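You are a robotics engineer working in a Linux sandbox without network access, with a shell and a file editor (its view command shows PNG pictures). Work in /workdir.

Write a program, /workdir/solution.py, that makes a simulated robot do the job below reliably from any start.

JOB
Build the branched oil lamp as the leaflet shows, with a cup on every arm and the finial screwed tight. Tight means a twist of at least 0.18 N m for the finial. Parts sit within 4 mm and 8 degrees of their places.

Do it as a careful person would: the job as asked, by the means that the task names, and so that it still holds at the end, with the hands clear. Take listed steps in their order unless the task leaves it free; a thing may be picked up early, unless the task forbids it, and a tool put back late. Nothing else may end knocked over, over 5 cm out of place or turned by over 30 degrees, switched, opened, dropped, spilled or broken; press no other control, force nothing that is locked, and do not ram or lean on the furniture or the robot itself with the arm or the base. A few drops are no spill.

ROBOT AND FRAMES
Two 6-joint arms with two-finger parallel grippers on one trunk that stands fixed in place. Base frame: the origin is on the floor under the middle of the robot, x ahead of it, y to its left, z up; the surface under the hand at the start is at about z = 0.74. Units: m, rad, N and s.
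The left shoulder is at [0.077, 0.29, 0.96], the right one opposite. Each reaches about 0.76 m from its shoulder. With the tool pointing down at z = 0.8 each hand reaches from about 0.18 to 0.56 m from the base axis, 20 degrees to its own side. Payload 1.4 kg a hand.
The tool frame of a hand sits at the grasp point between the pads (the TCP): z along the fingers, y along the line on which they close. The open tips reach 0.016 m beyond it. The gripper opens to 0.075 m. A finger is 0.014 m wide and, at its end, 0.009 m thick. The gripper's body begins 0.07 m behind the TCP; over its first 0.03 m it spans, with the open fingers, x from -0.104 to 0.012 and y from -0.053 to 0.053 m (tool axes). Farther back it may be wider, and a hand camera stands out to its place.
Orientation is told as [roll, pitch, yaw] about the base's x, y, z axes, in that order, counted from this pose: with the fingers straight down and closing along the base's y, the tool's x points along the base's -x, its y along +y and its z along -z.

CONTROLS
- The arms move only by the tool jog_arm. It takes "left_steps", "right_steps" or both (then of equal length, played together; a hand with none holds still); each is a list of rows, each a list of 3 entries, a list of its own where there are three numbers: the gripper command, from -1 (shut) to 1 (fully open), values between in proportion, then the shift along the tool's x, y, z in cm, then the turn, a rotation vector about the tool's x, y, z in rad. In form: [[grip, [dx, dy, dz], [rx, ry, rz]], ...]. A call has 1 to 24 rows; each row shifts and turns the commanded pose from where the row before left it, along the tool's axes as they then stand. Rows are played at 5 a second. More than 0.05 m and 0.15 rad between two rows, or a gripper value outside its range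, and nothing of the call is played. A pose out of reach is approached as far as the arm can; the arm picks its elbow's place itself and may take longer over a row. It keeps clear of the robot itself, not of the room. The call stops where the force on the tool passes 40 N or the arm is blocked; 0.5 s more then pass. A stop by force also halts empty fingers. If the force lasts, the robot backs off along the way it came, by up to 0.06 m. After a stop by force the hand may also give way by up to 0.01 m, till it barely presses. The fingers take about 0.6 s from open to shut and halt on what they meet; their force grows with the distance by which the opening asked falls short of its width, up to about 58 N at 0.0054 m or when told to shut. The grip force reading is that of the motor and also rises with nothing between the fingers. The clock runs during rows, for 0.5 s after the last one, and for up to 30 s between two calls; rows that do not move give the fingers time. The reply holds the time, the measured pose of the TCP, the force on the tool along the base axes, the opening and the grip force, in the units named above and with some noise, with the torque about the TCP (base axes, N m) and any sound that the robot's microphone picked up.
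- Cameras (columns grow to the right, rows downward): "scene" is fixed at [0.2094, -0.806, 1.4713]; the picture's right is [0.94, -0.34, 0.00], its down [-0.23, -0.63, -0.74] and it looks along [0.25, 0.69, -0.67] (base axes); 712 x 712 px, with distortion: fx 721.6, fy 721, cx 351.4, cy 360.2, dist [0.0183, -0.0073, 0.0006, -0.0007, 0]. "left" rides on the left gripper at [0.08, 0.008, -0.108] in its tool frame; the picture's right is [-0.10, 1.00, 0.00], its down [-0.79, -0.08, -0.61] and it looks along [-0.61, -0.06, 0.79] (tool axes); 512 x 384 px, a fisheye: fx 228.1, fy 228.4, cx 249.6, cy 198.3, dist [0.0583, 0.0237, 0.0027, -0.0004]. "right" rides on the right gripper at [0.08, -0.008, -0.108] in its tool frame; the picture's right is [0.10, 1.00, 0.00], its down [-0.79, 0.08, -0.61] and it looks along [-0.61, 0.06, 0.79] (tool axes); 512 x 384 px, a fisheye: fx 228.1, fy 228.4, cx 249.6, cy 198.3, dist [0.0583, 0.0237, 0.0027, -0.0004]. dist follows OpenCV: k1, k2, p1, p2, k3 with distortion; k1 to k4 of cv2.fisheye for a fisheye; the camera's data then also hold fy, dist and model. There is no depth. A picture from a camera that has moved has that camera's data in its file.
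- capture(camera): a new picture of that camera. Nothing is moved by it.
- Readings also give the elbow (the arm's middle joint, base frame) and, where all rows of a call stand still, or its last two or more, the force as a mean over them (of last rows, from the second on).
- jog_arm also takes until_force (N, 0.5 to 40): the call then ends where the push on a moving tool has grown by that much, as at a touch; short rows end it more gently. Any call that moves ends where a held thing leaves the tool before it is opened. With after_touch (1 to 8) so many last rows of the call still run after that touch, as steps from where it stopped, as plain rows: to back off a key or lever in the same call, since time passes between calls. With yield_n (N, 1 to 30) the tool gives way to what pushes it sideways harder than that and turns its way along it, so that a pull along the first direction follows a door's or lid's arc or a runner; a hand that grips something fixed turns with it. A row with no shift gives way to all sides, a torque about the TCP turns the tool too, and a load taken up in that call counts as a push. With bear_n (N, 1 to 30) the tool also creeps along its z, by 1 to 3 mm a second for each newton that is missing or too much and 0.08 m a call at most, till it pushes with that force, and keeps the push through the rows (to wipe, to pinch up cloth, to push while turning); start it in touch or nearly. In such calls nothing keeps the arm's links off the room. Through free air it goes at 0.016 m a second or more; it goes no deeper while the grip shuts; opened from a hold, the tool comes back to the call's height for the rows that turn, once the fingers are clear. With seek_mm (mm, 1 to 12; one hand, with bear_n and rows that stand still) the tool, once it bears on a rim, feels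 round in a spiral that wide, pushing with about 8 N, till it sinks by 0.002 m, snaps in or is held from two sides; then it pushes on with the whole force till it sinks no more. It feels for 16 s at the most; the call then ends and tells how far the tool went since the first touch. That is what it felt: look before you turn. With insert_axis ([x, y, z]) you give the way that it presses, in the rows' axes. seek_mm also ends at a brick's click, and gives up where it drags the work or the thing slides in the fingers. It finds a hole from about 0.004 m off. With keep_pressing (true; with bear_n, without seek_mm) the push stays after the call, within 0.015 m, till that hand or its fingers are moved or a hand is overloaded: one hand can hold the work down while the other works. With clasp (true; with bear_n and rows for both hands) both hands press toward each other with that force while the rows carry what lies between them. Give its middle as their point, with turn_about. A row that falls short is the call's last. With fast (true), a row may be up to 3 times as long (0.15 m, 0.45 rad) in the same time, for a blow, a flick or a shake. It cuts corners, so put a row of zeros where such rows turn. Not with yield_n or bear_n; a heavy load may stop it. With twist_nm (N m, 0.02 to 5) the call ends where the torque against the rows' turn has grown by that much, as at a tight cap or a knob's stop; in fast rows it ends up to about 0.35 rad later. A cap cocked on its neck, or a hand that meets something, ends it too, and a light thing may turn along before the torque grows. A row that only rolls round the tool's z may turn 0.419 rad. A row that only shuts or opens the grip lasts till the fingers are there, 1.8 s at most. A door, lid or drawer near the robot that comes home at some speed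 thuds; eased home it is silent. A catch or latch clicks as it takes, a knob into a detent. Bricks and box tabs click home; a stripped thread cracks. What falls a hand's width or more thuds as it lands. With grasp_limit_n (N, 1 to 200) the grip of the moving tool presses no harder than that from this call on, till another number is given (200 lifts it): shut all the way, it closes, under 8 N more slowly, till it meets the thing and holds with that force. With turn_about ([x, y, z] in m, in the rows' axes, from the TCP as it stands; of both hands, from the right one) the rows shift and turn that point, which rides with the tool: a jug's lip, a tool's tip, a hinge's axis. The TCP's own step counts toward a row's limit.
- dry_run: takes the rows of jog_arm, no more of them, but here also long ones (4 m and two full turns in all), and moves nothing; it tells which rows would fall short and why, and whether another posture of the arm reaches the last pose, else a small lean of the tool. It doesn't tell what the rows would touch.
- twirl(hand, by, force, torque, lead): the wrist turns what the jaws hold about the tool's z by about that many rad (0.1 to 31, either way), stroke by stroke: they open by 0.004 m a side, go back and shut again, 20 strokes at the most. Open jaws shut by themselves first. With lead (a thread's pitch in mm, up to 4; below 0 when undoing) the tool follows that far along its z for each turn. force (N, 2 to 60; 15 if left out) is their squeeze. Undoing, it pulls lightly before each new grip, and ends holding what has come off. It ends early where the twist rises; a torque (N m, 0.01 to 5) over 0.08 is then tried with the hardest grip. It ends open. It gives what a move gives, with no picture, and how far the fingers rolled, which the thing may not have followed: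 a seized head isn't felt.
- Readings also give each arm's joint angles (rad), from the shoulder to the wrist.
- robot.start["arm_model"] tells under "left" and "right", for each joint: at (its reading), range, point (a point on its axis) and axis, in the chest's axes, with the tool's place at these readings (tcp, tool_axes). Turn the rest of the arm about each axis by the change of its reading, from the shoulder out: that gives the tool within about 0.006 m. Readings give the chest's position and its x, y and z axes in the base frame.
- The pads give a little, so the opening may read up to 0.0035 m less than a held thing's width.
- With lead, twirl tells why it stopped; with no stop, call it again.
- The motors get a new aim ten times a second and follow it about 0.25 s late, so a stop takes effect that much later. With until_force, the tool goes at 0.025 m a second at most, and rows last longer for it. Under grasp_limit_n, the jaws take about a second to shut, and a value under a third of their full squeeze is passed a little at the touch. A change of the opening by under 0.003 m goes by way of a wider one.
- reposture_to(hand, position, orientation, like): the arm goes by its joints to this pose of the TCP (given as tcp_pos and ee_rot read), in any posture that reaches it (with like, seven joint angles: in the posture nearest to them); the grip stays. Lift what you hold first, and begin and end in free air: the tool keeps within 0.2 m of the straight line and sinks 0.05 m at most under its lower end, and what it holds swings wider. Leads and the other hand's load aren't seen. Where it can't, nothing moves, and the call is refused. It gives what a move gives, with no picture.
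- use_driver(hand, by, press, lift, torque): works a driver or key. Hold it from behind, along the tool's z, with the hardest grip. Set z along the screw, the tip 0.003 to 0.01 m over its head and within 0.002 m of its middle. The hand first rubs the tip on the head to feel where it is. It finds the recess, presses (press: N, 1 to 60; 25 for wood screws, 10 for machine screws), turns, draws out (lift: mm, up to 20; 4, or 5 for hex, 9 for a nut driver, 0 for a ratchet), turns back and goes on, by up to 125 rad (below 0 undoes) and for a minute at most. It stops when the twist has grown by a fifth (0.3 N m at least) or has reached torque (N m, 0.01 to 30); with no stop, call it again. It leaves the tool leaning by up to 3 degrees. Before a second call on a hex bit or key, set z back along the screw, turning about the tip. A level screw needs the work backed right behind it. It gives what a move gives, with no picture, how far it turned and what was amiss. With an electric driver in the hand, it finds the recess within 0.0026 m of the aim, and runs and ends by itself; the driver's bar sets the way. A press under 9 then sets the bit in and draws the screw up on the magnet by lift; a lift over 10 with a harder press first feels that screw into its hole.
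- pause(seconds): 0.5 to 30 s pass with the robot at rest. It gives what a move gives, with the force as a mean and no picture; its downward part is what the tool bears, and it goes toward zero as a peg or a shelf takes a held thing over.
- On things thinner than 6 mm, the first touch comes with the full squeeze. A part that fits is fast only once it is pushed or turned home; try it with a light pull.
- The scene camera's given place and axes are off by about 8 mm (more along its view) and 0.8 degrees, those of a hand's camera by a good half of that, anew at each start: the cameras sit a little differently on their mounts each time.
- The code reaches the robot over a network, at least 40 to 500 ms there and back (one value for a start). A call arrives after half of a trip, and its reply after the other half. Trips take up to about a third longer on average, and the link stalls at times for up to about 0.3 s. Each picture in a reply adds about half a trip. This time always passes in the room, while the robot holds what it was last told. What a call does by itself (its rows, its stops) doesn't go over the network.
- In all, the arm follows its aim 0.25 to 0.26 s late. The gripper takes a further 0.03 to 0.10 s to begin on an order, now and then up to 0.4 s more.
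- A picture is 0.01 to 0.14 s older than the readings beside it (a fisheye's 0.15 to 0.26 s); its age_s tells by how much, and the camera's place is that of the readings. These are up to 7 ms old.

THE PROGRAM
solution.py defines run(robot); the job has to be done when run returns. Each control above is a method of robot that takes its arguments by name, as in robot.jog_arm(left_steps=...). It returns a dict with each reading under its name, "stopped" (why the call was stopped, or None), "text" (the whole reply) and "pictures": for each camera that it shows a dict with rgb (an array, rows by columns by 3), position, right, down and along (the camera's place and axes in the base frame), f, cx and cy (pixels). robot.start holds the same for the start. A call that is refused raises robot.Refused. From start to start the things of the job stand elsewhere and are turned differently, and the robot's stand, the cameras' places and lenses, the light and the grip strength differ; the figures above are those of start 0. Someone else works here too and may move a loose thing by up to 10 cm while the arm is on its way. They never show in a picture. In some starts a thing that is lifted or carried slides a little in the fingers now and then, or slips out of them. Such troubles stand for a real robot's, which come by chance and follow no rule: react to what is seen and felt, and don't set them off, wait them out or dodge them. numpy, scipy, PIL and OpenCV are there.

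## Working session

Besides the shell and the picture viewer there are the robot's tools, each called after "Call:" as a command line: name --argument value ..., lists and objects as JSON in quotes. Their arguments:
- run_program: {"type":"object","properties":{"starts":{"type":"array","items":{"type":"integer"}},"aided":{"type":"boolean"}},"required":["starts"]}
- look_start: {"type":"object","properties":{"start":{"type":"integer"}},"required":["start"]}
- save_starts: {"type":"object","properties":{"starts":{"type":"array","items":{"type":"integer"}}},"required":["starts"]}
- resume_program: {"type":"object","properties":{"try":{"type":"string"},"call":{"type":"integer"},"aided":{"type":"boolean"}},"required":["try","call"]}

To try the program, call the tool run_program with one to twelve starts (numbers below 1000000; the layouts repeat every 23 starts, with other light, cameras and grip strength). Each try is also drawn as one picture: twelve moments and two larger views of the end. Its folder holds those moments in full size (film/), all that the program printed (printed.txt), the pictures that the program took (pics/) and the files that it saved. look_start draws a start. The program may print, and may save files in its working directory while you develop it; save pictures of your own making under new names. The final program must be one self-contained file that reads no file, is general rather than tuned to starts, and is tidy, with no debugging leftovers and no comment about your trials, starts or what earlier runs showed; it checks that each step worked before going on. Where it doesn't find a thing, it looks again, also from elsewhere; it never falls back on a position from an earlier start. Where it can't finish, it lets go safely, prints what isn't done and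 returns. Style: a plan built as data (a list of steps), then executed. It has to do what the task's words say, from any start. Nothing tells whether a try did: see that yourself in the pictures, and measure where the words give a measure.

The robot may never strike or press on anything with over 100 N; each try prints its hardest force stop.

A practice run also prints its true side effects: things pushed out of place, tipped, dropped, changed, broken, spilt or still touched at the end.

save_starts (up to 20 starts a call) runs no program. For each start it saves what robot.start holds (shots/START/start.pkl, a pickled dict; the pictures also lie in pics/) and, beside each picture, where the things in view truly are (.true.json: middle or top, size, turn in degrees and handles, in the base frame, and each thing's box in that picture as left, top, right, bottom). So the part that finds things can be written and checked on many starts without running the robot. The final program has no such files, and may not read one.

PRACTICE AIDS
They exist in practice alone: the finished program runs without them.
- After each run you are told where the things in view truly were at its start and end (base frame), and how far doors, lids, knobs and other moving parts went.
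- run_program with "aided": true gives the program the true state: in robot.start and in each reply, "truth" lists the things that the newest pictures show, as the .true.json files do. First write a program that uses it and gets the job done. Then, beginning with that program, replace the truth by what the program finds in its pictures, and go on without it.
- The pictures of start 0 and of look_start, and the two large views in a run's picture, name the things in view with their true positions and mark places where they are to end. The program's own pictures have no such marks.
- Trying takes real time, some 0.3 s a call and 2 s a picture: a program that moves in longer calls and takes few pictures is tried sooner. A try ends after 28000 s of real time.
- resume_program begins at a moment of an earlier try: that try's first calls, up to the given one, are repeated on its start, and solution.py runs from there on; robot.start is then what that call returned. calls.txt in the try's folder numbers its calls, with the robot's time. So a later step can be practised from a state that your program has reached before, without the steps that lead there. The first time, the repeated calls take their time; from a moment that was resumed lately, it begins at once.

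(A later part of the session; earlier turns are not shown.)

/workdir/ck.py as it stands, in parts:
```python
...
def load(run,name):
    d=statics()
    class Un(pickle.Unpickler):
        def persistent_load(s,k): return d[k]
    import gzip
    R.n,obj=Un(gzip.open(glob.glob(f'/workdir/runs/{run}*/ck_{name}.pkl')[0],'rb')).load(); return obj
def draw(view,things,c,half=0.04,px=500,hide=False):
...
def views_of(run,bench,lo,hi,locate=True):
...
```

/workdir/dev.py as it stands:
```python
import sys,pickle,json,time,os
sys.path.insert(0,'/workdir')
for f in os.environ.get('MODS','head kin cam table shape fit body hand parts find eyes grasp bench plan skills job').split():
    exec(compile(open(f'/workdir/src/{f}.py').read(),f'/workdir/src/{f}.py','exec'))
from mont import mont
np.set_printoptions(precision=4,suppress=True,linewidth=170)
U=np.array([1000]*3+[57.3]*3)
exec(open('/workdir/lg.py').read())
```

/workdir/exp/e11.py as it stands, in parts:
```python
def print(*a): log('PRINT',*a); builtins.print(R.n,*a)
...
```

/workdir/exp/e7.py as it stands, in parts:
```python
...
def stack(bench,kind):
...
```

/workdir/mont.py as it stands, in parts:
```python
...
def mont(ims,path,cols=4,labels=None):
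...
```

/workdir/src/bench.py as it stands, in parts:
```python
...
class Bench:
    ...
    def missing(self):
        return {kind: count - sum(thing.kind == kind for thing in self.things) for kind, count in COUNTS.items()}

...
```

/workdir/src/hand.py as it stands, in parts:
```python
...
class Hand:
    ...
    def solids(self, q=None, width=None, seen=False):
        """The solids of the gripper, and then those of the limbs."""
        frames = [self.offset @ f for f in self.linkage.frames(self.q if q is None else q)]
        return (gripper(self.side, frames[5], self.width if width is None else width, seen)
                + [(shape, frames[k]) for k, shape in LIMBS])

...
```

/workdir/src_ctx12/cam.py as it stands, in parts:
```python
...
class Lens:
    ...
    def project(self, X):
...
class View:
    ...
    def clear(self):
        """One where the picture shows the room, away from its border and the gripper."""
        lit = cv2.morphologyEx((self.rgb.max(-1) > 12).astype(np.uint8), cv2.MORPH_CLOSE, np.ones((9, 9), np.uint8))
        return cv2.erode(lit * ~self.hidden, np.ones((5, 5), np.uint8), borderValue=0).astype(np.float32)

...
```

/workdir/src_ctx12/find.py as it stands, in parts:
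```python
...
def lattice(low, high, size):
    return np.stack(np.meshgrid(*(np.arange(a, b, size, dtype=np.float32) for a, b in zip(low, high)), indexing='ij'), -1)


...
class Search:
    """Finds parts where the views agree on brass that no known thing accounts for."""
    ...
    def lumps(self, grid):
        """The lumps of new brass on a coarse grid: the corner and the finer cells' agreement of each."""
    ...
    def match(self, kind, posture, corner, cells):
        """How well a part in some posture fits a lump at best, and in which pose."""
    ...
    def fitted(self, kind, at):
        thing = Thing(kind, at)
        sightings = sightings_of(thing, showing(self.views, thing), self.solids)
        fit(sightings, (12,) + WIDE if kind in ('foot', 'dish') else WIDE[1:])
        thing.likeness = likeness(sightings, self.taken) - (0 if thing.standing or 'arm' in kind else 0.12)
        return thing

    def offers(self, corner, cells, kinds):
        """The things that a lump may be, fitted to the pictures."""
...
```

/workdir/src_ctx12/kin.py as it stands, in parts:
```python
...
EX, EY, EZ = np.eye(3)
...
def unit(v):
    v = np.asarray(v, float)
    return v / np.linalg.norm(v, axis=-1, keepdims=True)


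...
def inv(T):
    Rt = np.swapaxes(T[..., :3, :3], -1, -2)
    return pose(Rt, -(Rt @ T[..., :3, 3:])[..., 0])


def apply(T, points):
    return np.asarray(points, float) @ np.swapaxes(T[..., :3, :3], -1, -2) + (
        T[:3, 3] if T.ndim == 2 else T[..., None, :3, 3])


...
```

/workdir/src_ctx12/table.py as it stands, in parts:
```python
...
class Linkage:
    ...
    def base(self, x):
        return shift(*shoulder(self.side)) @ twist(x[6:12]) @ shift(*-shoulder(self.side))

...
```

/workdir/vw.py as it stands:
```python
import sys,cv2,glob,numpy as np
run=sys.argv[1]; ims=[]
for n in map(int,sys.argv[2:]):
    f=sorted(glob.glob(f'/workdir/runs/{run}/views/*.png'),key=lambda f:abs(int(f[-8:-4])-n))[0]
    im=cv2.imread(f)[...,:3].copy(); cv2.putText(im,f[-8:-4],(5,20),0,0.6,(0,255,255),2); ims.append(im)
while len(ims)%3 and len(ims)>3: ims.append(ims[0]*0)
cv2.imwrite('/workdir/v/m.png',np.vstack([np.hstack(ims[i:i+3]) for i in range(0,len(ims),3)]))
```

```bash
cd /workdir; export OMP_NUM_THREADS=1; ls runs/026_start25/views | awk '$1>"0528" && $1<"0570"' | tr '\n' ' '; python3 vw.py 026_start25 531 533 535 557 563 565; cat src/eyes.py; sed -n 54,332p src/find.py
```

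```text
0528.png 0533.png 0535.png 0555.png 0557.png 0559.png 0561.png 0563.png 0565.png 0567.png 0569.png 

# ---------------------------------------------------------------- looking

SURVEY = np.radians([[52, -3, 99, 60, 109, 72], [-3, 8, 101, 50, 109, 82], [-20, 10, 95, 56, 103, 105],
                     [28, 9, 88, 57, 85, -11], [24, 7, 92, 51, 69, -79], [10, -9, 112, 37, 60, -103],
                     [-18, 1, 110, 47, 61, -103], [-26, 10, 115, 36, 101, -106], [-53, -3, 116, 64, 73, -59],
                     [-46, 7, 112, 37, 67, -87], [-28, -5, 112, 53, 59, -44], [-36, 8, 119, 29, 71, -28]])
PARKED = np.radians([-50, -10, 100, 65, 90, 0])


class Eyes:
    """Takes pictures with the hands' cameras and tells where they were taken from."""

    def __init__(self, robot, hands):
        self.robot, self.hands, self.map = robot, hands, None

    def capture(self, hand):
        picture = self.robot.capture(camera=hand.side)['pictures'][hand.side]
        view = View(picture, hand.lens, hand.place, hand.side)
        view.q, hand.view = hand.q, view
        own = hand.solids(seen=True)
        covered = np.zeros(view.hidden.shape, np.uint8)
        for shape, at in own[:2] + own[4:] + hand.other.solids(seen=True):
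            X = apply(inv(view.at) @ at, shape.skin)
            X = X[X[:, 2] > 0.15 * np.linalg.norm(X, axis=1)]
            if len(X) > 2:
                cv2.fillConvexPoly(covered, cv2.convexHull(view.lens.project(X).round().astype(np.int32)), 1)
        view.hidden = cv2.dilate(covered, np.ones((7, 7), np.uint8)) > 0
        return view

    def chart(self, views):
        """Makes the table's map from first pictures, and learns from them how the arms truly stand."""
        placed = [max(views[:4], key=lambda v: v.table().sum())]
        self.map = TableMap(placed)
        for lap in range(4):
            before = len(placed)
            for view in views + views:
                if view not in placed and self.map.locate(view, wide=True):
                    self.map.add(view)
                    placed.append(view)
            if len(placed) < 4 or (lap > 1 and len(placed) == before):
                break
            self.map.adjust(placed)
            for hand in self.hands:
                hand.linkage.sightings = [v for v in placed if v.side == hand.side]
            calibrate([hand.linkage for hand in self.hands if hand.linkage.sightings])
            placed = [v for hand in self.hands for v in hand.linkage.believable()]
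            self.map = TableMap(placed)
            for hand in self.hands:
                for view in views:
                    if view.side == hand.side and view not in placed:
                        view.at = hand.linkage.tool(view.q) @ hand.linkage.mount
        if any(len(hand.linkage.sightings) < 5 for hand in self.hands):
            raise Trouble('the pictures of the table do not fit together')
        for view in placed:
            view.information = spread(0.4, 0.08)
        for hand in self.hands:
            hand.linkage.sightings = []
        return placed

    def look(self, hand):
        """A new picture; where the table tells its place, the hand's place is corrected too."""
        view = self.glance(hand)
        if self.map.locate(view):
            hand.trust(view)
        return view

    def glance(self, hand):
        """A new picture from where the joints' readings put the camera."""
        view = self.capture(hand)
        view.information = spread(2, 0.4)
        return view

    def viewpoint(self, hand, target, obstacles, blockers, distance, liking, radius=0.03):
        """Joint angles from which the hand's camera sees the target freely, from a direction that is liked."""
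        rng, n = hand.rng, 20000
        q = rng.uniform(Q_LOW + 0.15, Q_HIGH - 0.15, (n, 6))
        q[:, :3], q[:, 3] = (0, 0, 1.5), rng.uniform(-1.0, 2.1, n)
        heading = np.arctan2(*(target - shoulder(hand.side))[1::-1])
        q[:, 0] = -SIGN[hand.side] * heading + rng.uniform(-0.7, 0.7, n)
        cameras, span = forward(hand.side, q) @ hand.linkage.mount, distance * (1 + 1.1 * rng.random(n) ** 1.5)
        rim, pixels = np.minimum(radius / span * 228, 70), rng.uniform((-230, -190), (230, 20), (n, 2))
        framed = (np.linalg.norm(pixels, axis=1) < 255 - rim) & (np.abs(pixels[:, 1] + 85) < 105 - rim)
        framed &= (pixels[:, 1] < -35 - rim) | (np.abs(pixels[:, 0]) > 85 + rim)
        toward = -np.einsum('nij,nj->ni', cameras[:, :3, :3], hand.lens.rays(pixels + (253, 195)))
        cameras[:, :3, 3] = target + span[:, None] * toward
        q, reach = hand.linkage.joints(cameras @ inv(hand.linkage.mount))
        cost = np.log(span / distance) - liking(toward) + 0.5 * np.linalg.norm((q - hand.q) * hand.LEVER, axis=1)
        order = np.nonzero(framed & (reach > 0.12) & (cameras[:, 2, 3] > TABLE + 0.035))[0]
        probes = target + np.vstack([np.zeros(3), 0.25 * radius * np.eye(3), -0.25 * radius * np.eye(3)[:2]])
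        for batch in np.array_split(order[np.argsort(cost[order])], 1 + len(order) // 100):
            for k in batch[hand.room(obstacles, q[batch], 0.015, 0.014) > 0.014]:
                if not any(shape.hides(apply(inv(at), probes), apply(inv(at), cameras[k, :3, 3])).any() for shape, at in blockers):
                    yield q[k]
def lattice(low, high, size):
    return np.stack(np.meshgrid(*(np.arange(a, b, size, dtype=np.float32) for a, b in zip(low, high)), indexing='ij'), -1)


def in_the_way(solids, view, target, radius):
    """Those of the solids that may hide, or be hidden by, a ball about the target."""
    eye = view.at[:3, 3]
    rays = np.array([apply(at, shape.middle) for shape, at in solids] + [target]) - eye
    size = np.arcsin(np.minimum(np.r_[[shape.radius for shape, _ in solids], radius] / np.linalg.norm(rays, axis=1), 1))
    apart = np.arccos(np.clip(unit(rays) @ unit(rays[-1]), -1, 1))
    return [solid for solid, near in zip(solids, apart < size + size[-1]) if near]


def silhouette(view, shape, at):
    """A window of the picture about the shape, and the pixels in it that the shape covers."""
    uv, size = view.pixels(apply(at, shape.skin)), (view.lens.width, view.lens.height)
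    (left, top), (right, bottom) = np.clip([uv.min(0) - 6, uv.max(0) + 7], 0, size).astype(int)
    window, back = np.s_[top:bottom, left:right], inv(at) @ view.at
    rays, covered = view.lens.grid[window], np.zeros((bottom - top, right - left), np.uint8)
    if covered.size:
        cv2.fillConvexPoly(covered, cv2.convexHull((uv - (left, top)).round().astype(np.int32)), 1)
        covered = cv2.dilate(covered, np.ones((3, 3), np.uint8))
        covered[covered > 0] = shape.hides(apply(back, 2 * rays[covered > 0]), back[:3, 3])
    return window, covered


def widened(image, pixels):
    return cv2.dilate(image, cv2.getStructuringElement(cv2.MORPH_ELLIPSE, (2 * pixels + 1,) * 2))


def showing(views, thing, most=7):
    """Those of the views that show a thing best."""
    points = apply(thing.place, thing.shape.probes[0])
    worth = np.array([v.sample(v.clear, points).mean() ** 2 / np.linalg.norm(v.at[:3, 3] - thing.middle) for v in views])
    return [views[k] for k in np.argsort(-worth)[:most] if worth[k] > 1.2]


def sightings_of(thing, views, solids, fixed=False):
    """Sightings whose fit leaves the views where they are; if fixed, also the thing's hosts."""
    chain = [(Guess(thing.host.place, spread(0.3, 0.1)), False), (thing, False)] if fixed and thing.host else thing.chain
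    return [Sighting(v, thing.shape, chain[-1:] if v is thing.chain[0][0] else [(Guess(v.at, v.information), True)] + chain,
                     in_the_way(solids, v, thing.middle, thing.shape.radius), thing.kind != 'rod') for v in views]


def likeness(sightings, taken=None):
    """How well fitted sightings show their shape: new brass inside its outline, none round it, and its edges."""
    inside, around, edges = np.zeros((3, 2))
    for s in sightings:
        if s.count:
            T, lens = s.relative(), s.view.lens
            at, across = lens.project(apply(T, s.shape.edges[s.index[s.rim], 0])), s.across[s.rim]
            size = lens.f[0] / np.linalg.norm(apply(T, s.shape.middle))
            inner, outer = at - max(0.0022 * size, 1.2) * across, at + max(0.003 * size, 3) * across
            weight = s.share[s.rim] * ~s.shape.hides(apply(inv(T), 2 * lens.rays(outer)), inv(T)[:3, 3], 0.001)
            free = [1 - sample(taken[s.view], uv) if taken else 1 for uv in (inner, outer)]
            inside += (weight * free[0]) @ sample(s.view.evidence, inner), (weight * (1 + free[0]) / 2).sum()
            around += (weight * free[1]) @ np.maximum(sample(s.view.evidence, outer), 0), (weight * free[1]).sum()
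            edges += s.support * s.share.sum(), s.share.sum()
    inside, around, edges = (total / (weight + 3) for total, weight in (inside, around, edges))
    return ((1 + inside) / 2 - around) * np.sqrt(edges)


class Search:
    """Finds parts where the views agree on brass that no known thing accounts for."""
    CELL, LIKELY = 0.0025, 0.43

    def __init__(self, views, known, clutter):
        self.views, self.clutter, self.solids = views, clutter, clutter.rack + [clutter.top]
        self.rng = np.random.default_rng(len(views))
        self.taken = {view: np.zeros(view.hidden.shape, np.uint8) for view in views}
        for solid in known:
            self.account(*solid)

    def account(self, shape, at):
        self.solids.append((shape, at))
        for view in self.views:
            window, covered = silhouette(view, shape, at)
            if covered.size:
                self.taken[view][window] |= widened(covered, 2)

    def agreement(self, points, slack):
        """From zero to one: how well the views agree on new brass at the points, give or take some pixels."""
        against, support, shades = np.zeros(len(points)), np.zeros(len(points)), []
        possible = self.clutter.possible(points)
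        for shape, at in self.clutter.rack + [self.clutter.top]:
            depth = shape.depth(apply(inv(at), points))
            shades.append((shape, inv(at), (depth < 0.04) & (points[:, 2] < TABLE + shape.skin[:, 2].max())))
            possible &= depth > -0.004
        alive = np.nonzero(possible)[0]
        for view in self.views:
            uv = view.pixels(points[alive])
            seen = sample(widened(view.evidence, slack) if slack else view.evidence, uv)
            weight = np.minimum(0.15 / ((points[alive] - view.at[:3, 3]) ** 2).sum(1), 1) ** 1.5
            for shape, back, shaded in shades:
                close = np.nonzero(shaded[alive])[0]
                weight[close[shape.hides(apply(back, points[alive[close]]), apply(back, view.at[:3, 3]))]] = 0
            against[alive] += weight * np.maximum(-seen, 0)
            support[alive] += np.sqrt(weight) * np.maximum(seen, 0) * (1 - sample(self.taken[view], uv))
            alive = alive[against[alive] < 3.5]
        return np.exp(-against * 5 / (support + 2.5)) * np.clip(support - 0.9, 0, 1)

    def lumps(self, grid):
        """The lumps of new brass on a coarse grid: the corner and the finer cells' agreement of each."""
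        layers = np.array_split(grid, 1 + grid.size // 200000, 2)
        coarse = np.dstack([self.agreement(layer.reshape(-1, 3), 2).reshape(layer.shape[:3]) for layer in layers])
        labels = ndimage.label(coarse > 0.4, np.ones((3, 3, 3)))[0]
        for k, box in enumerate(ndimage.find_objects(labels)):
            if (labels[box] == k + 1).sum() > 12:
                mine = ndimage.binary_dilation(np.pad(labels[box] == k + 1, 2), np.ones((3, 3, 3)))
                mine, corner = np.kron(mine, np.ones((2, 2, 2), bool)), grid[box][0, 0, 0] - 4.5 * self.CELL
                cells = np.zeros(mine.shape, np.float32)
                cells[mine] = self.agreement(corner + np.argwhere(mine) * self.CELL, 0)
                if (cells > 0.5).sum() > 60:
                    yield corner, cells

    def match(self, kind, posture, corner, cells):
        """How well a part in some posture fits a lump at best, and in which pose."""
        shape, rng, full = SHAPES[kind], self.rng, np.argwhere(cells > 0.5) * self.CELL + corner
        inner, outer = shape.probes
        probes = (np.vstack([inner, outer]) - shape.middle).astype(np.float32) / self.CELL
        weights = np.r_[np.full(len(inner), 1 / len(inner)), np.full(len(outer), -0.6 / len(outer))].astype(np.float32)

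        def worth(R, p):
            at = (R.reshape(-1, 3).astype(np.float32) @ probes.T).reshape(len(R), 3, -1)
            at += ((p - corner) / self.CELL + 0.5)[..., None]
            return cells.ravel()[np.ravel_multi_index(at.astype(int).transpose(1, 0, 2), cells.shape, mode='clip')] @ weights

        standing = posture == 'usual' and 'arm' not in kind
        downs = [-EZ] if standing or posture in ('racked', 'leaning') else shape.rests[:2 if posture == 'usual' else None]
        n = 300 if standing else int(30000 * shape.radius * min(len(downs) + 1, 5))
        rests, rest = np.array([swing(down, -EZ) for down in downs]), rng.integers(0, len(downs), n)
        lying = np.arange(n) < {'leaning': 0, 'tumbled': n // 2}.get(posture, n)
        lean = Rotation.from_rotvec(rng.normal(0, 0.25, (n, 3)) * ~lying[:, None]).as_matrix()
        R = lean @ spin(2, rng.uniform(0, 2 * np.pi, n)) @ rests[rest]
        p = full[rng.integers(0, len(full), n)] - (R @ probes[rng.integers(0, len(inner), n), :, None])[..., 0] * self.CELL
        p[lying, 2] = TABLE - (rests[:, 2] @ (shape.skin - shape.middle).T).min(1)[rest[lying]]
        p[:, 2] += (posture == 'racked') * (Clutter.RACK_HEIGHT - 0.0157)
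        for size, kept in ((0.004, 40), (0.003, 25), (0.002, 12), (0.0015, 6), (0.001, 3)):
            best = np.argsort(-worth(R, p))[:kept // 3 if standing else kept]
            R, p, n = np.repeat(R[best], 20, 0), np.repeat(p[best], 20, 0), 20 * len(best)
            change = rng.normal(0, size, (n, 6)) * (np.arange(n) % 20 > 0)[:, None]
            change[::1 if standing else 2, 2:5] = 0
            R, p = Rotation.from_rotvec(change[:, 3:] / shape.radius).as_matrix() @ R, p + change[:, :3]
        scores = worth(R, p)
        at = pose(R[scores.argmax()], p[scores.argmax()]) @ shift(*-shape.middle)
        covered = cKDTree(apply(at, shape.skin)[:, :2]).query(full[::1 + len(full) // 300, :2])[0] < 0.005
        return scores.max() + 0.5 * covered.mean(), at

    def fitted(self, kind, at):
        thing = Thing(kind, at)
        sightings = sightings_of(thing, showing(self.views, thing), self.solids)
        fit(sightings, (12,) + WIDE if kind in ('foot', 'dish') else WIDE[1:])
        thing.likeness = likeness(sightings, self.taken) - (0 if thing.standing or 'arm' in kind else 0.12)
        return thing

    def offers(self, corner, cells, kinds):
        """The things that a lump may be, fitted to the pictures."""
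        full, things = corner + np.argwhere(cells > 0.5) * self.CELL, []
        kinds = [kind for kind in kinds if SHAPES[kind].radius < 0.9 * np.linalg.norm(np.ptp(full, axis=0))]
        racked = any((shape.depth(apply(inv(at), full - 0.01 * EZ)) < 0).sum() > 40 for shape, at in self.clutter.rack)
        for posture in ('racked', 'usual', 'leaning', 'tumbled')[not racked:]:
            if max((thing.likeness for thing in things), default=0) > 0.64:
                break
            matches = [(*self.match(kind, posture, corner, cells), kind) for kind in kinds
                       if posture == 'usual' or kind != 'foot' and (posture != 'racked' or 'arm' in kind)]
            matches.sort(key=lambda match: -match[0])
            for score, at, kind in matches[:3]:
                if score > max(0.45, matches[0][0] - 0.22):
                    things.append(self.fitted(kind, at))
                    if 0.15 < things[-1].likeness < 0.6:
                        things.append(self.fitted(kind, things[-1].at))
        return things

    def run(self, low, high, wanted):
        """Finds up to the wanted numbers of each kind in a box of space, the likeliest things first."""
        wanted, found, offers = dict(wanted), [], []
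        grids = [lattice(low, high, 2 * self.CELL)]
        while grids and any(wanted.values()):
            kinds = [kind for kind in wanted if wanted[kind]]
            for corner, cells in [lump for grid in grids for lump in self.lumps(grid)]:
                room = np.maximum(corner, low), np.minimum(corner + np.array(cells.shape) * self.CELL, high)
                offers += [(room, thing) for thing in self.offers(corner, cells, kinds)]
            grids, settled = [], set()
            for room, thing in sorted(offers, key=lambda offer: -offer[1].likeness):
                clash = any((other.shape.depth(apply(inv(other.at) @ thing.at, thing.shape.probes[0])) < 0).mean() > 0.08
                            for other in found if np.linalg.norm(other.middle - thing.middle) < 0.15)
                if id(room) not in settled and wanted[thing.kind] and thing.likeness > self.LIKELY and not clash:
                    settled.add(id(room))
                    wanted[thing.kind] -= 1
                    found.append(thing)
                    self.account(*thing.solid)
                    grids.append(lattice(*room, 2 * self.CELL))
            offers = []
        return found


# ---------------------------------------------------------------- what else is on the table

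class Clutter:
    """The table's outline, the rack, and a height map of all that is not bare table."""
    CELL, CORNER, RACK_HEIGHT = 0.003, np.array([0.08, -0.96, TABLE]), 0.022

    def __init__(self, views):
        self.grid = lattice(self.CORNER, (1.04, 0.96, TABLE + 0.001), self.CELL)[:, :, 0]
        tables = [cv2.erode(view.table().astype(np.uint8), np.ones((3, 3), np.uint8)) for view in views]

        def share(images, points, reach=0.8):
            near = [view.sample(view.clear, points) * (np.linalg.norm(points - view.at[:3, 3], axis=-1) < reach) for view in views]
            return sum(view.sample(image, points) * w for view, image, w in zip(views, images, near)) / (sum(near) + 1e-6)

        bare = share(tables, self.grid)
        broad, bare = ndimage.binary_opening(bare > 0.5, np.ones((11, 11))), bare > 0.05
        self.top = self.rectangle(ndimage.binary_dilation(broad & self.largest(bare), np.ones((5, 5))), -0.04, -0.001)
        inside = self.top[0].depth(apply(inv(self.top[1]), self.grid - 0.02 * EZ)) < -0.008
        self.bare, taken = bare & inside, ndimage.binary_opening(inside & ~bare & (self.grid[..., 0] > 0.24), np.ones((2, 2)))
        colours = [view.ratios(0.8) for view in views]
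        wood = [((yellow > 0.15) & (view.evidence < 0)).astype(np.uint8) for view, (_, yellow) in zip(views, colours)]
        pale = [((red < -0.25) & (yellow < 0.15)).astype(np.uint8) for red, yellow in colours]
        wood = ndimage.binary_closing(share(wood, self.grid + self.RACK_HEIGHT * EZ, 0.6) > 0.5, np.ones((5, 5))) & inside
        wood = self.largest(ndimage.binary_opening(wood, np.ones((7, 7))))
        self.rack = [self.fit_rack(wood, views)] if wood.sum() * self.CELL ** 2 > 0.01 else []
        self.height, rising = np.zeros(bare.shape), taken.copy()
        for z in np.arange(0.01, 0.3, 0.01):
            self.height[rising] = z
            rising[rising] = share(tables, self.grid[rising] + z * EZ) < 0.05
        leaflet = self.largest(taken & ndimage.binary_closing(share(pale, self.grid) > 0.5, np.ones((9, 9))))
        slope = np.cumsum(ndimage.binary_dilation(leaflet, np.ones((3, 15))), 0) * self.CELL * 1.9
        self.height = np.where(ndimage.binary_dilation(leaflet, np.ones((7, 3))), np.minimum(slope, 0.3), self.height)
        self.leaflet = ndimage.binary_dilation(leaflet, np.ones((3, 21)))
        for solid in self.rack:
            self.erase(*solid)

    @staticmethod
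    def largest(mask):
        labels, n = ndimage.label(mask)
        return labels == 1 + np.bincount(labels.ravel())[1:].argmax() if n else mask

    def rectangle(self, mask, low, high):
        """The box, between two heights over the table, that just covers a mask's cells."""
        middle, sides, angle = cv2.minAreaRect(self.grid[mask][:, :2].copy())
        shape = box(*(1000 * (np.array(sides) + self.CELL)), (1000 * low, 1000 * high), min(sides) / 25)
        return shape, pose(spin(2, np.radians(angle)), np.r_[middle, TABLE])

    def fit_rack(self, mask, views):
        """The rack as its edges show it; failing that, as its colour does."""
        rough, at = self.rectangle(mask, 0, self.RACK_HEIGHT)
        size = np.ptp(rough.skin, axis=0)
        rack = Guess(at @ pose(spin(2, np.pi / 2 * (size[0] > size[1]))), spread((8, 8, 0.2), (0.1, 0.1, 4)))
        shape = box(124, 250, (0, 1000 * self.RACK_HEIGHT), 0.005)
        sightings = [Sighting(view, shape, [(Guess(view.at, view.information), True), (rack, False)], brass=False)
                     for view in views if np.linalg.norm(view.at[:3, 3] - at[:3, 3]) < 0.5]
        fit(sightings, (12,) + WIDE)
        return (shape, rack.at) if borne_out(sightings) > 0.4 else (rough, at)

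    def cells(self, points):
        return np.clip(((points - self.CORNER)[..., :2] / self.CELL).round().astype(np.int32), 0, np.array(self.bare.shape) - 1)

    def possible(self, points):
        """Where a part can be: anywhere but in the leaflet, whose drawings look like brass."""
        return ~self.leaflet[tuple(self.cells(points).T)]

    def erase(self, shape, at):
        """Takes what a known thing accounts for out of the height map."""
        cells = self.cells(apply(at, shape.skin)).astype(np.int32)
        covered = cv2.fillConvexPoly(np.zeros(self.height.shape, np.uint8), cv2.convexHull(cells[:, ::-1].copy()), 1)
        self.height[(widened(covered, 3) > 0) & (self.height < 0.15)] = 0

    def update(self):
        """Renews the points on the height map, on the rack and on the wall behind the table."""
        back = self.grid[self.bare][:, 0].max()
        height = self.height * ndimage.binary_opening(self.height > 0, np.ones((4, 4)))
        doubtful = ndimage.binary_opening(height > 0, np.ones((9, 9))) & (self.grid[..., 0] > back - 0.16) & (height < 0.15)
        height = np.maximum(height, 0.2 * ndimage.binary_dilation(doubtful, np.ones((9, 9))))
        height = ndimage.maximum_filter(height, 2)[::2, ::2]
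        lowest, points = ndimage.minimum_filter(height, 3), [skin_of(self.rack)]
        for below in np.arange(0, 0.3, 0.008):
            side = (height > 0) & (height - below > lowest - 0.004)
            points.append(self.grid[::2, ::2][side] + np.outer(height[side] - below, EZ))
        self.points = np.vstack(points + [lattice((back, -0.9, TABLE), (back + 0.001, 0.9, 1.4), 0.03).reshape(-1, 3)])
```

View /workdir/v/m.png

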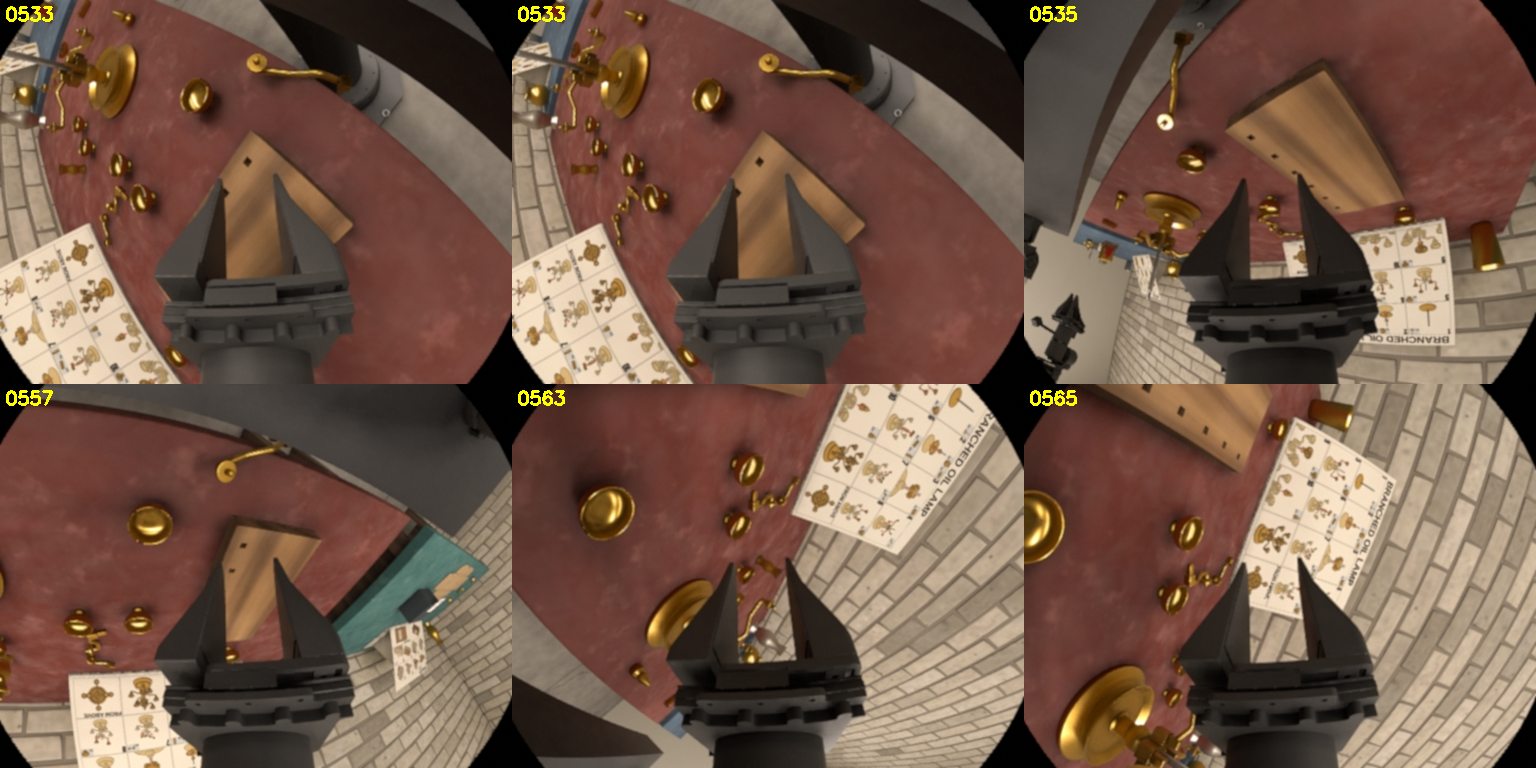

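```bash
cd /workdir; export OMP_NUM_THREADS=1; cat > u20.py <<'EOF'
exec(open('/workdir/ck.py').read())
b,=load('026_start25','529')
V=views_of('026_start25',b,533,557)
print([v.marks is not None for v in V],b.last_seen,b.missing())
spot=b.last_seen[0]; reach=np.array([0.19,0.19,1]); low,high=np.maximum(spot-reach,b.LOW),np.minimum(spot+reach,b.HIGH)
S=Search(V,b.solids(),b.clutter)
ims=[]
for corner,cells in S.lumps(lattice(low,high,2*S.CELL)):
    full=corner+np.argwhere(cells>0.5)*S.CELL; print('lump',len(full),full.min(0)*1e3,full.max(0)*1e3)
    for posture in ('usual','leaning','tumbled'):
        s,at=S.match('long arm',posture,corner,cells); t=S.fitted('long arm',at); print(posture,round(s,2),round(t.likeness,2),t.middle*1e3,t.at[2,:3])
    print([(round(t.likeness,2)) for t in S.offers(corner,cells,['long arm'])])
    for v in V:
        im=draw(v,[],full.mean(0),0.08,380)
        c=apply(inv(v.at),full.mean(0)); z=unit(c); y=unit(EY-z*(z@EY)); x=np.cross(y,z); d=apply(inv(v.at),full); d=d*(np.linalg.norm(c)/(d@z))[:,None]
        for a,bb in ((np.c_[d@x,d@y]+0.08)*379/0.16).round().astype(int):
            if 0<=a<380 and 0<=bb<380: im[bb,a]=(0,255,0)
        ims.append(im)
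for v in V: ims.append(cv2.resize(np.dstack([((v.evidence+1)*127).astype(np.uint8)]*3),(380,285)))
mont(ims,'/workdir/v/m.png',4)
EOF
python3 u20.py
```

```text
[True, True, True, True] [array([0.21, 0.23, 0.74])] {'foot': 0, 'dish': 0, 'short baluster': 0, 'tall baluster': 0, 'cross hub': 0, 'straight hub': 0, 'long arm': 1, 'short arm': 0, 'cup': 0, 'bowl': 0, 'finial': 0}
lump 729 [188.75 181.92 741.25] [221.25 236.92 783.75]
usual 0.84 0.09 [247.95 223.93 749.04] [-0.01  0.99  0.16]
leaning 1.13 0.21 [192.88 230.39 738.44] [-0.27 -0.16  0.95]
tumbled 1.18 0.25 [190.54 233.84 750.58] [ 0.02 -0.05 -1.  ]
[np.float64(0.13), np.float64(0.09), np.float64(0.23), np.float64(0.24)]
```

View /workdir/v/m.png

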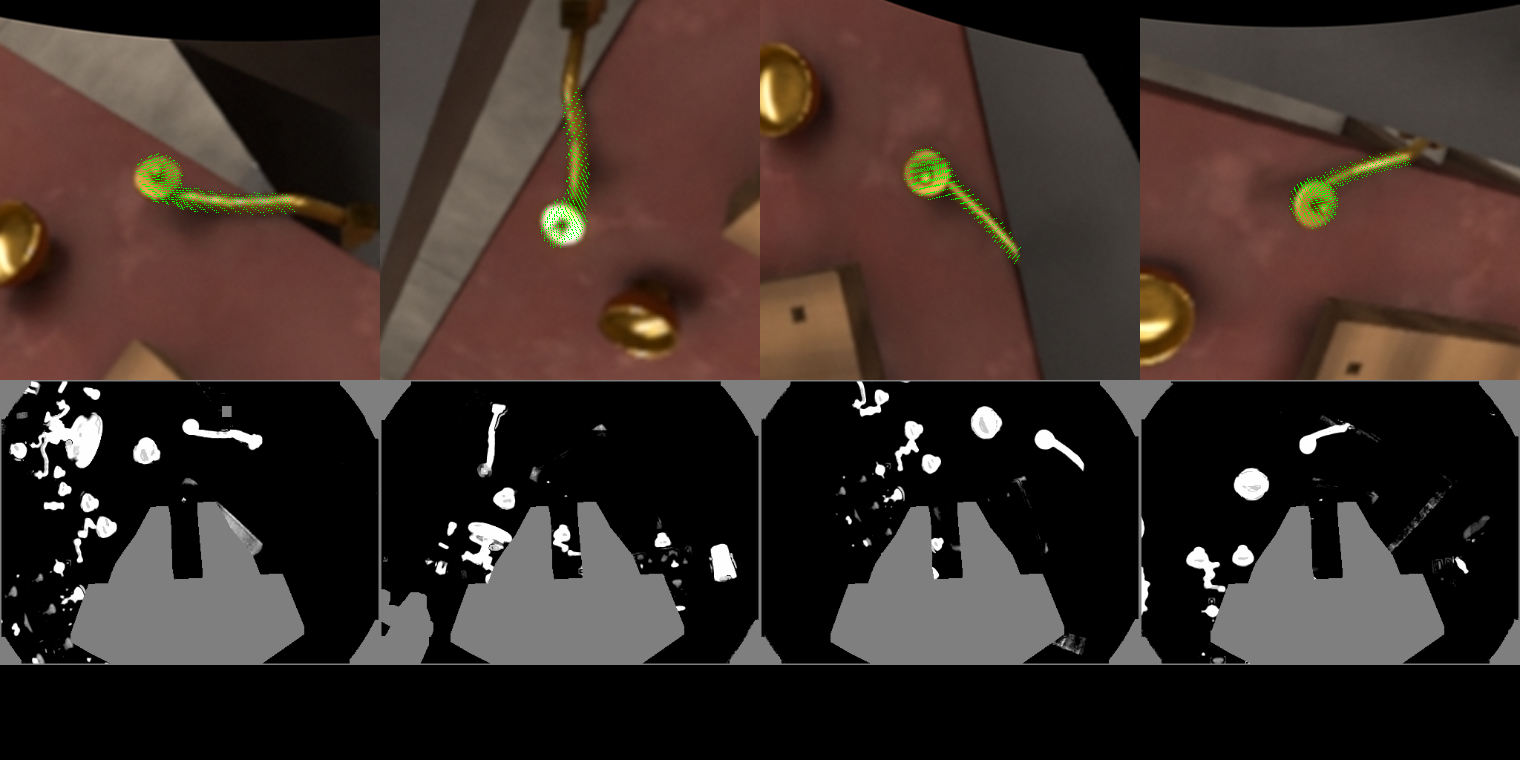

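```bash
cd /workdir; export OMP_NUM_THREADS=1; cat > u21.py <<'EOF'
exec(open('/workdir/ck.py').read())
b,=load('026_start25','529')
V=views_of('026_start25',b,518,557)
ims=[]
print(b.hands[0].linkage.base(b.hands[0].linkage.numbers))
for v in V[:1]+V[2:]:
    im=v.rgb.copy()
    for x,z,c in ((0.13,0.88,(0,255,0)),(0.13,0.76,(0,255,255)),(0.11,0.88,(255,0,255))):
        P=np.c_[np.full(200,x),np.linspace(-0.43,0.43,200),np.full(200,z)]
        X=apply(inv(v.at),P); X=X[X[:,2]>0]
        for u,w in v.lens.project(X).round().astype(int): cv2.circle(im,(int(u),int(w)),1,c,-1)
    ims.append(im)
mont(ims,'/workdir/v/m.png',3)
EOF
python3 u21.py; grep -n "clutter.rack" src/*.py | cut -c1-170; grep -n "def hides" -A22 src/shape.py
```

```text
[[ 1.    0.   -0.02  0.02]
 [-0.    1.   -0.    0.  ]
 [ 0.02  0.    1.   -0.  ]
 [ 0.    0.    0.    1.  ]]
src/bench.py:65:        blockers = [(shape, at) for shape, at in self.solids() * (radius < 0.1) + hand.other.solids(seen=True) + self.clutter.rack
src/bench.py:159:            others, near = self.solids([thing]) + self.clutter.rack, None if focus is None else apply(inv(thing.place), focus)
src/bench.py:175:            sightings = sightings_of(thing, views, self.solids([thing]) + self.clutter.rack, fixed=True)
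src/bench.py:198:        screens = self.clutter.rack + [self.clutter.top] + [other.solid for other in self.things if other.kind == 'rod']
src/find.py:121:        self.views, self.clutter, self.solids = views, clutter, clutter.rack + [clutter.top]
src/find.py:138:        for shape, at in self.clutter.rack + [self.clutter.top]:
src/find.py:213:        racked = any((shape.depth(apply(inv(at), full - 0.01 * EZ)) < 0).sum() > 40 for shape, at in self.clutter.rack)
51:    def hides(self, points, eye, margin=0.0):
52-        """Which points the shape hides from the eye."""
53-        normals, level = self.solids[:, :, :3], self.solids[:, :, 3] - margin
54-        a = (points @ normals.reshape(-1, 3).T).reshape((len(points),) + level.shape) + level
55-        b = normals @ eye + level
56-        t = a / (a - b + 1e-12)
57-        enter, leave = np.where(a > 0, t, 0).max(-1), np.where(b > 0, t, 1).min(-1)
58-        return ((enter < leave) & ~((a > 0) & (b > 0)).any(-1)).any(-1)
59-
60-    @cached_property
61-    def probes(self):
62-        """Points just inside the skin, and points a little way outside it."""
63-        cloud = self.middle + np.random.default_rng(0).uniform(-1, 1, (30000, 3)) * (np.ptp(self.skin, axis=0) / 2 + 0.008)
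64-        depth = self.depth(cloud)
65-        return [scattered(cloud[(depth > a) & (depth < b)], 64) for a, b in ((-0.003, -0.0015), (0.0045, 0.007))]
66-
67-    @cached_property
68-    def rests(self):
69-        """The directions, in its own axes, that point down when the shape lies on a flat ground."""
70-        planes, centre = ConvexHull(self.skin).equations, self.skin.mean(0)
71-        height = -(planes[:, :3] @ centre + planes[:, 3])
72-        under = centre + height[:, None] * planes[:, :3]
73-        order = np.argsort(height)
```

View /workdir/v/m.png

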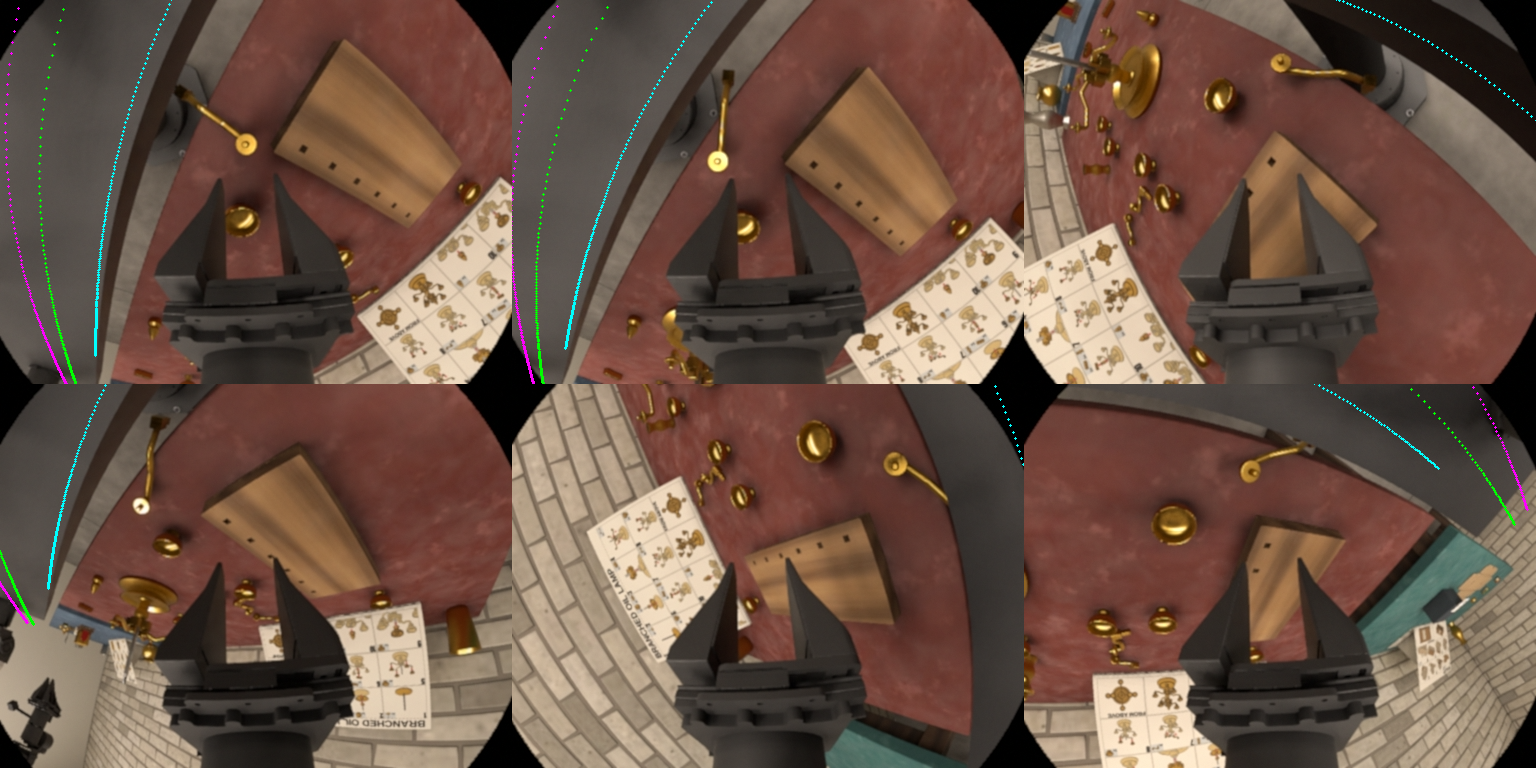

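```bash
cd /workdir; export OMP_NUM_THREADS=1; cat > u21.py <<'EOF'
exec(open('/workdir/ck.py').read())
b,=load('026_start25','529')
V=views_of('026_start25',b,518,557)
B=b.hands[0].linkage.base(b.hands[0].linkage.numbers); print(B.round(4).tolist())
ims=[]
xs,zs=np.meshgrid(np.linspace(0.05,0.25,500),np.linspace(0.9,0.7,500))
for v in V[:1]+V[2:]:
    at=inv(B)@v.at; acc=np.zeros((500,500,3)); n=np.zeros((500,500,1))+1e-6
    for y in np.arange(0.05,0.4,0.02):
        P=np.stack([xs,0*xs+y,zs],-1); X=apply(inv(at),P); uv=v.lens.project(X).astype(np.float32)
        ok=cv2.remap(v.clear.astype(np.float32),uv,None,cv2.INTER_LINEAR)[...,None]*(X[...,2:]>0)>0.9
        acc+=ok*cv2.remap(v.rgb,uv,None,cv2.INTER_LINEAR); n+=ok
    im=(255*(acc/n/255)**0.6).astype(np.uint8)
    for k in range(0,500,50): im[k,::4]=im[::4,k]=(0,255,0)
    ims.append(im); print(at[:3,3])
mont(ims,'/workdir/v/m.png',3)
EOF
python3 u21.py
```

```text
[[0.9997, 0.0026, -0.0228, 0.0188], [-0.0027, 1.0, -0.0046, 0.0039], [0.0228, 0.0047, 0.9997, -0.0045], [0.0, 0.0, 0.0, 1.0]]
[0.2  0.27 0.96]
[0.19 0.26 0.97]
[0.24 0.34 0.94]
[0.18 0.4  0.93]
[0.15 0.2  0.96]
[0.16 0.13 0.95]
```

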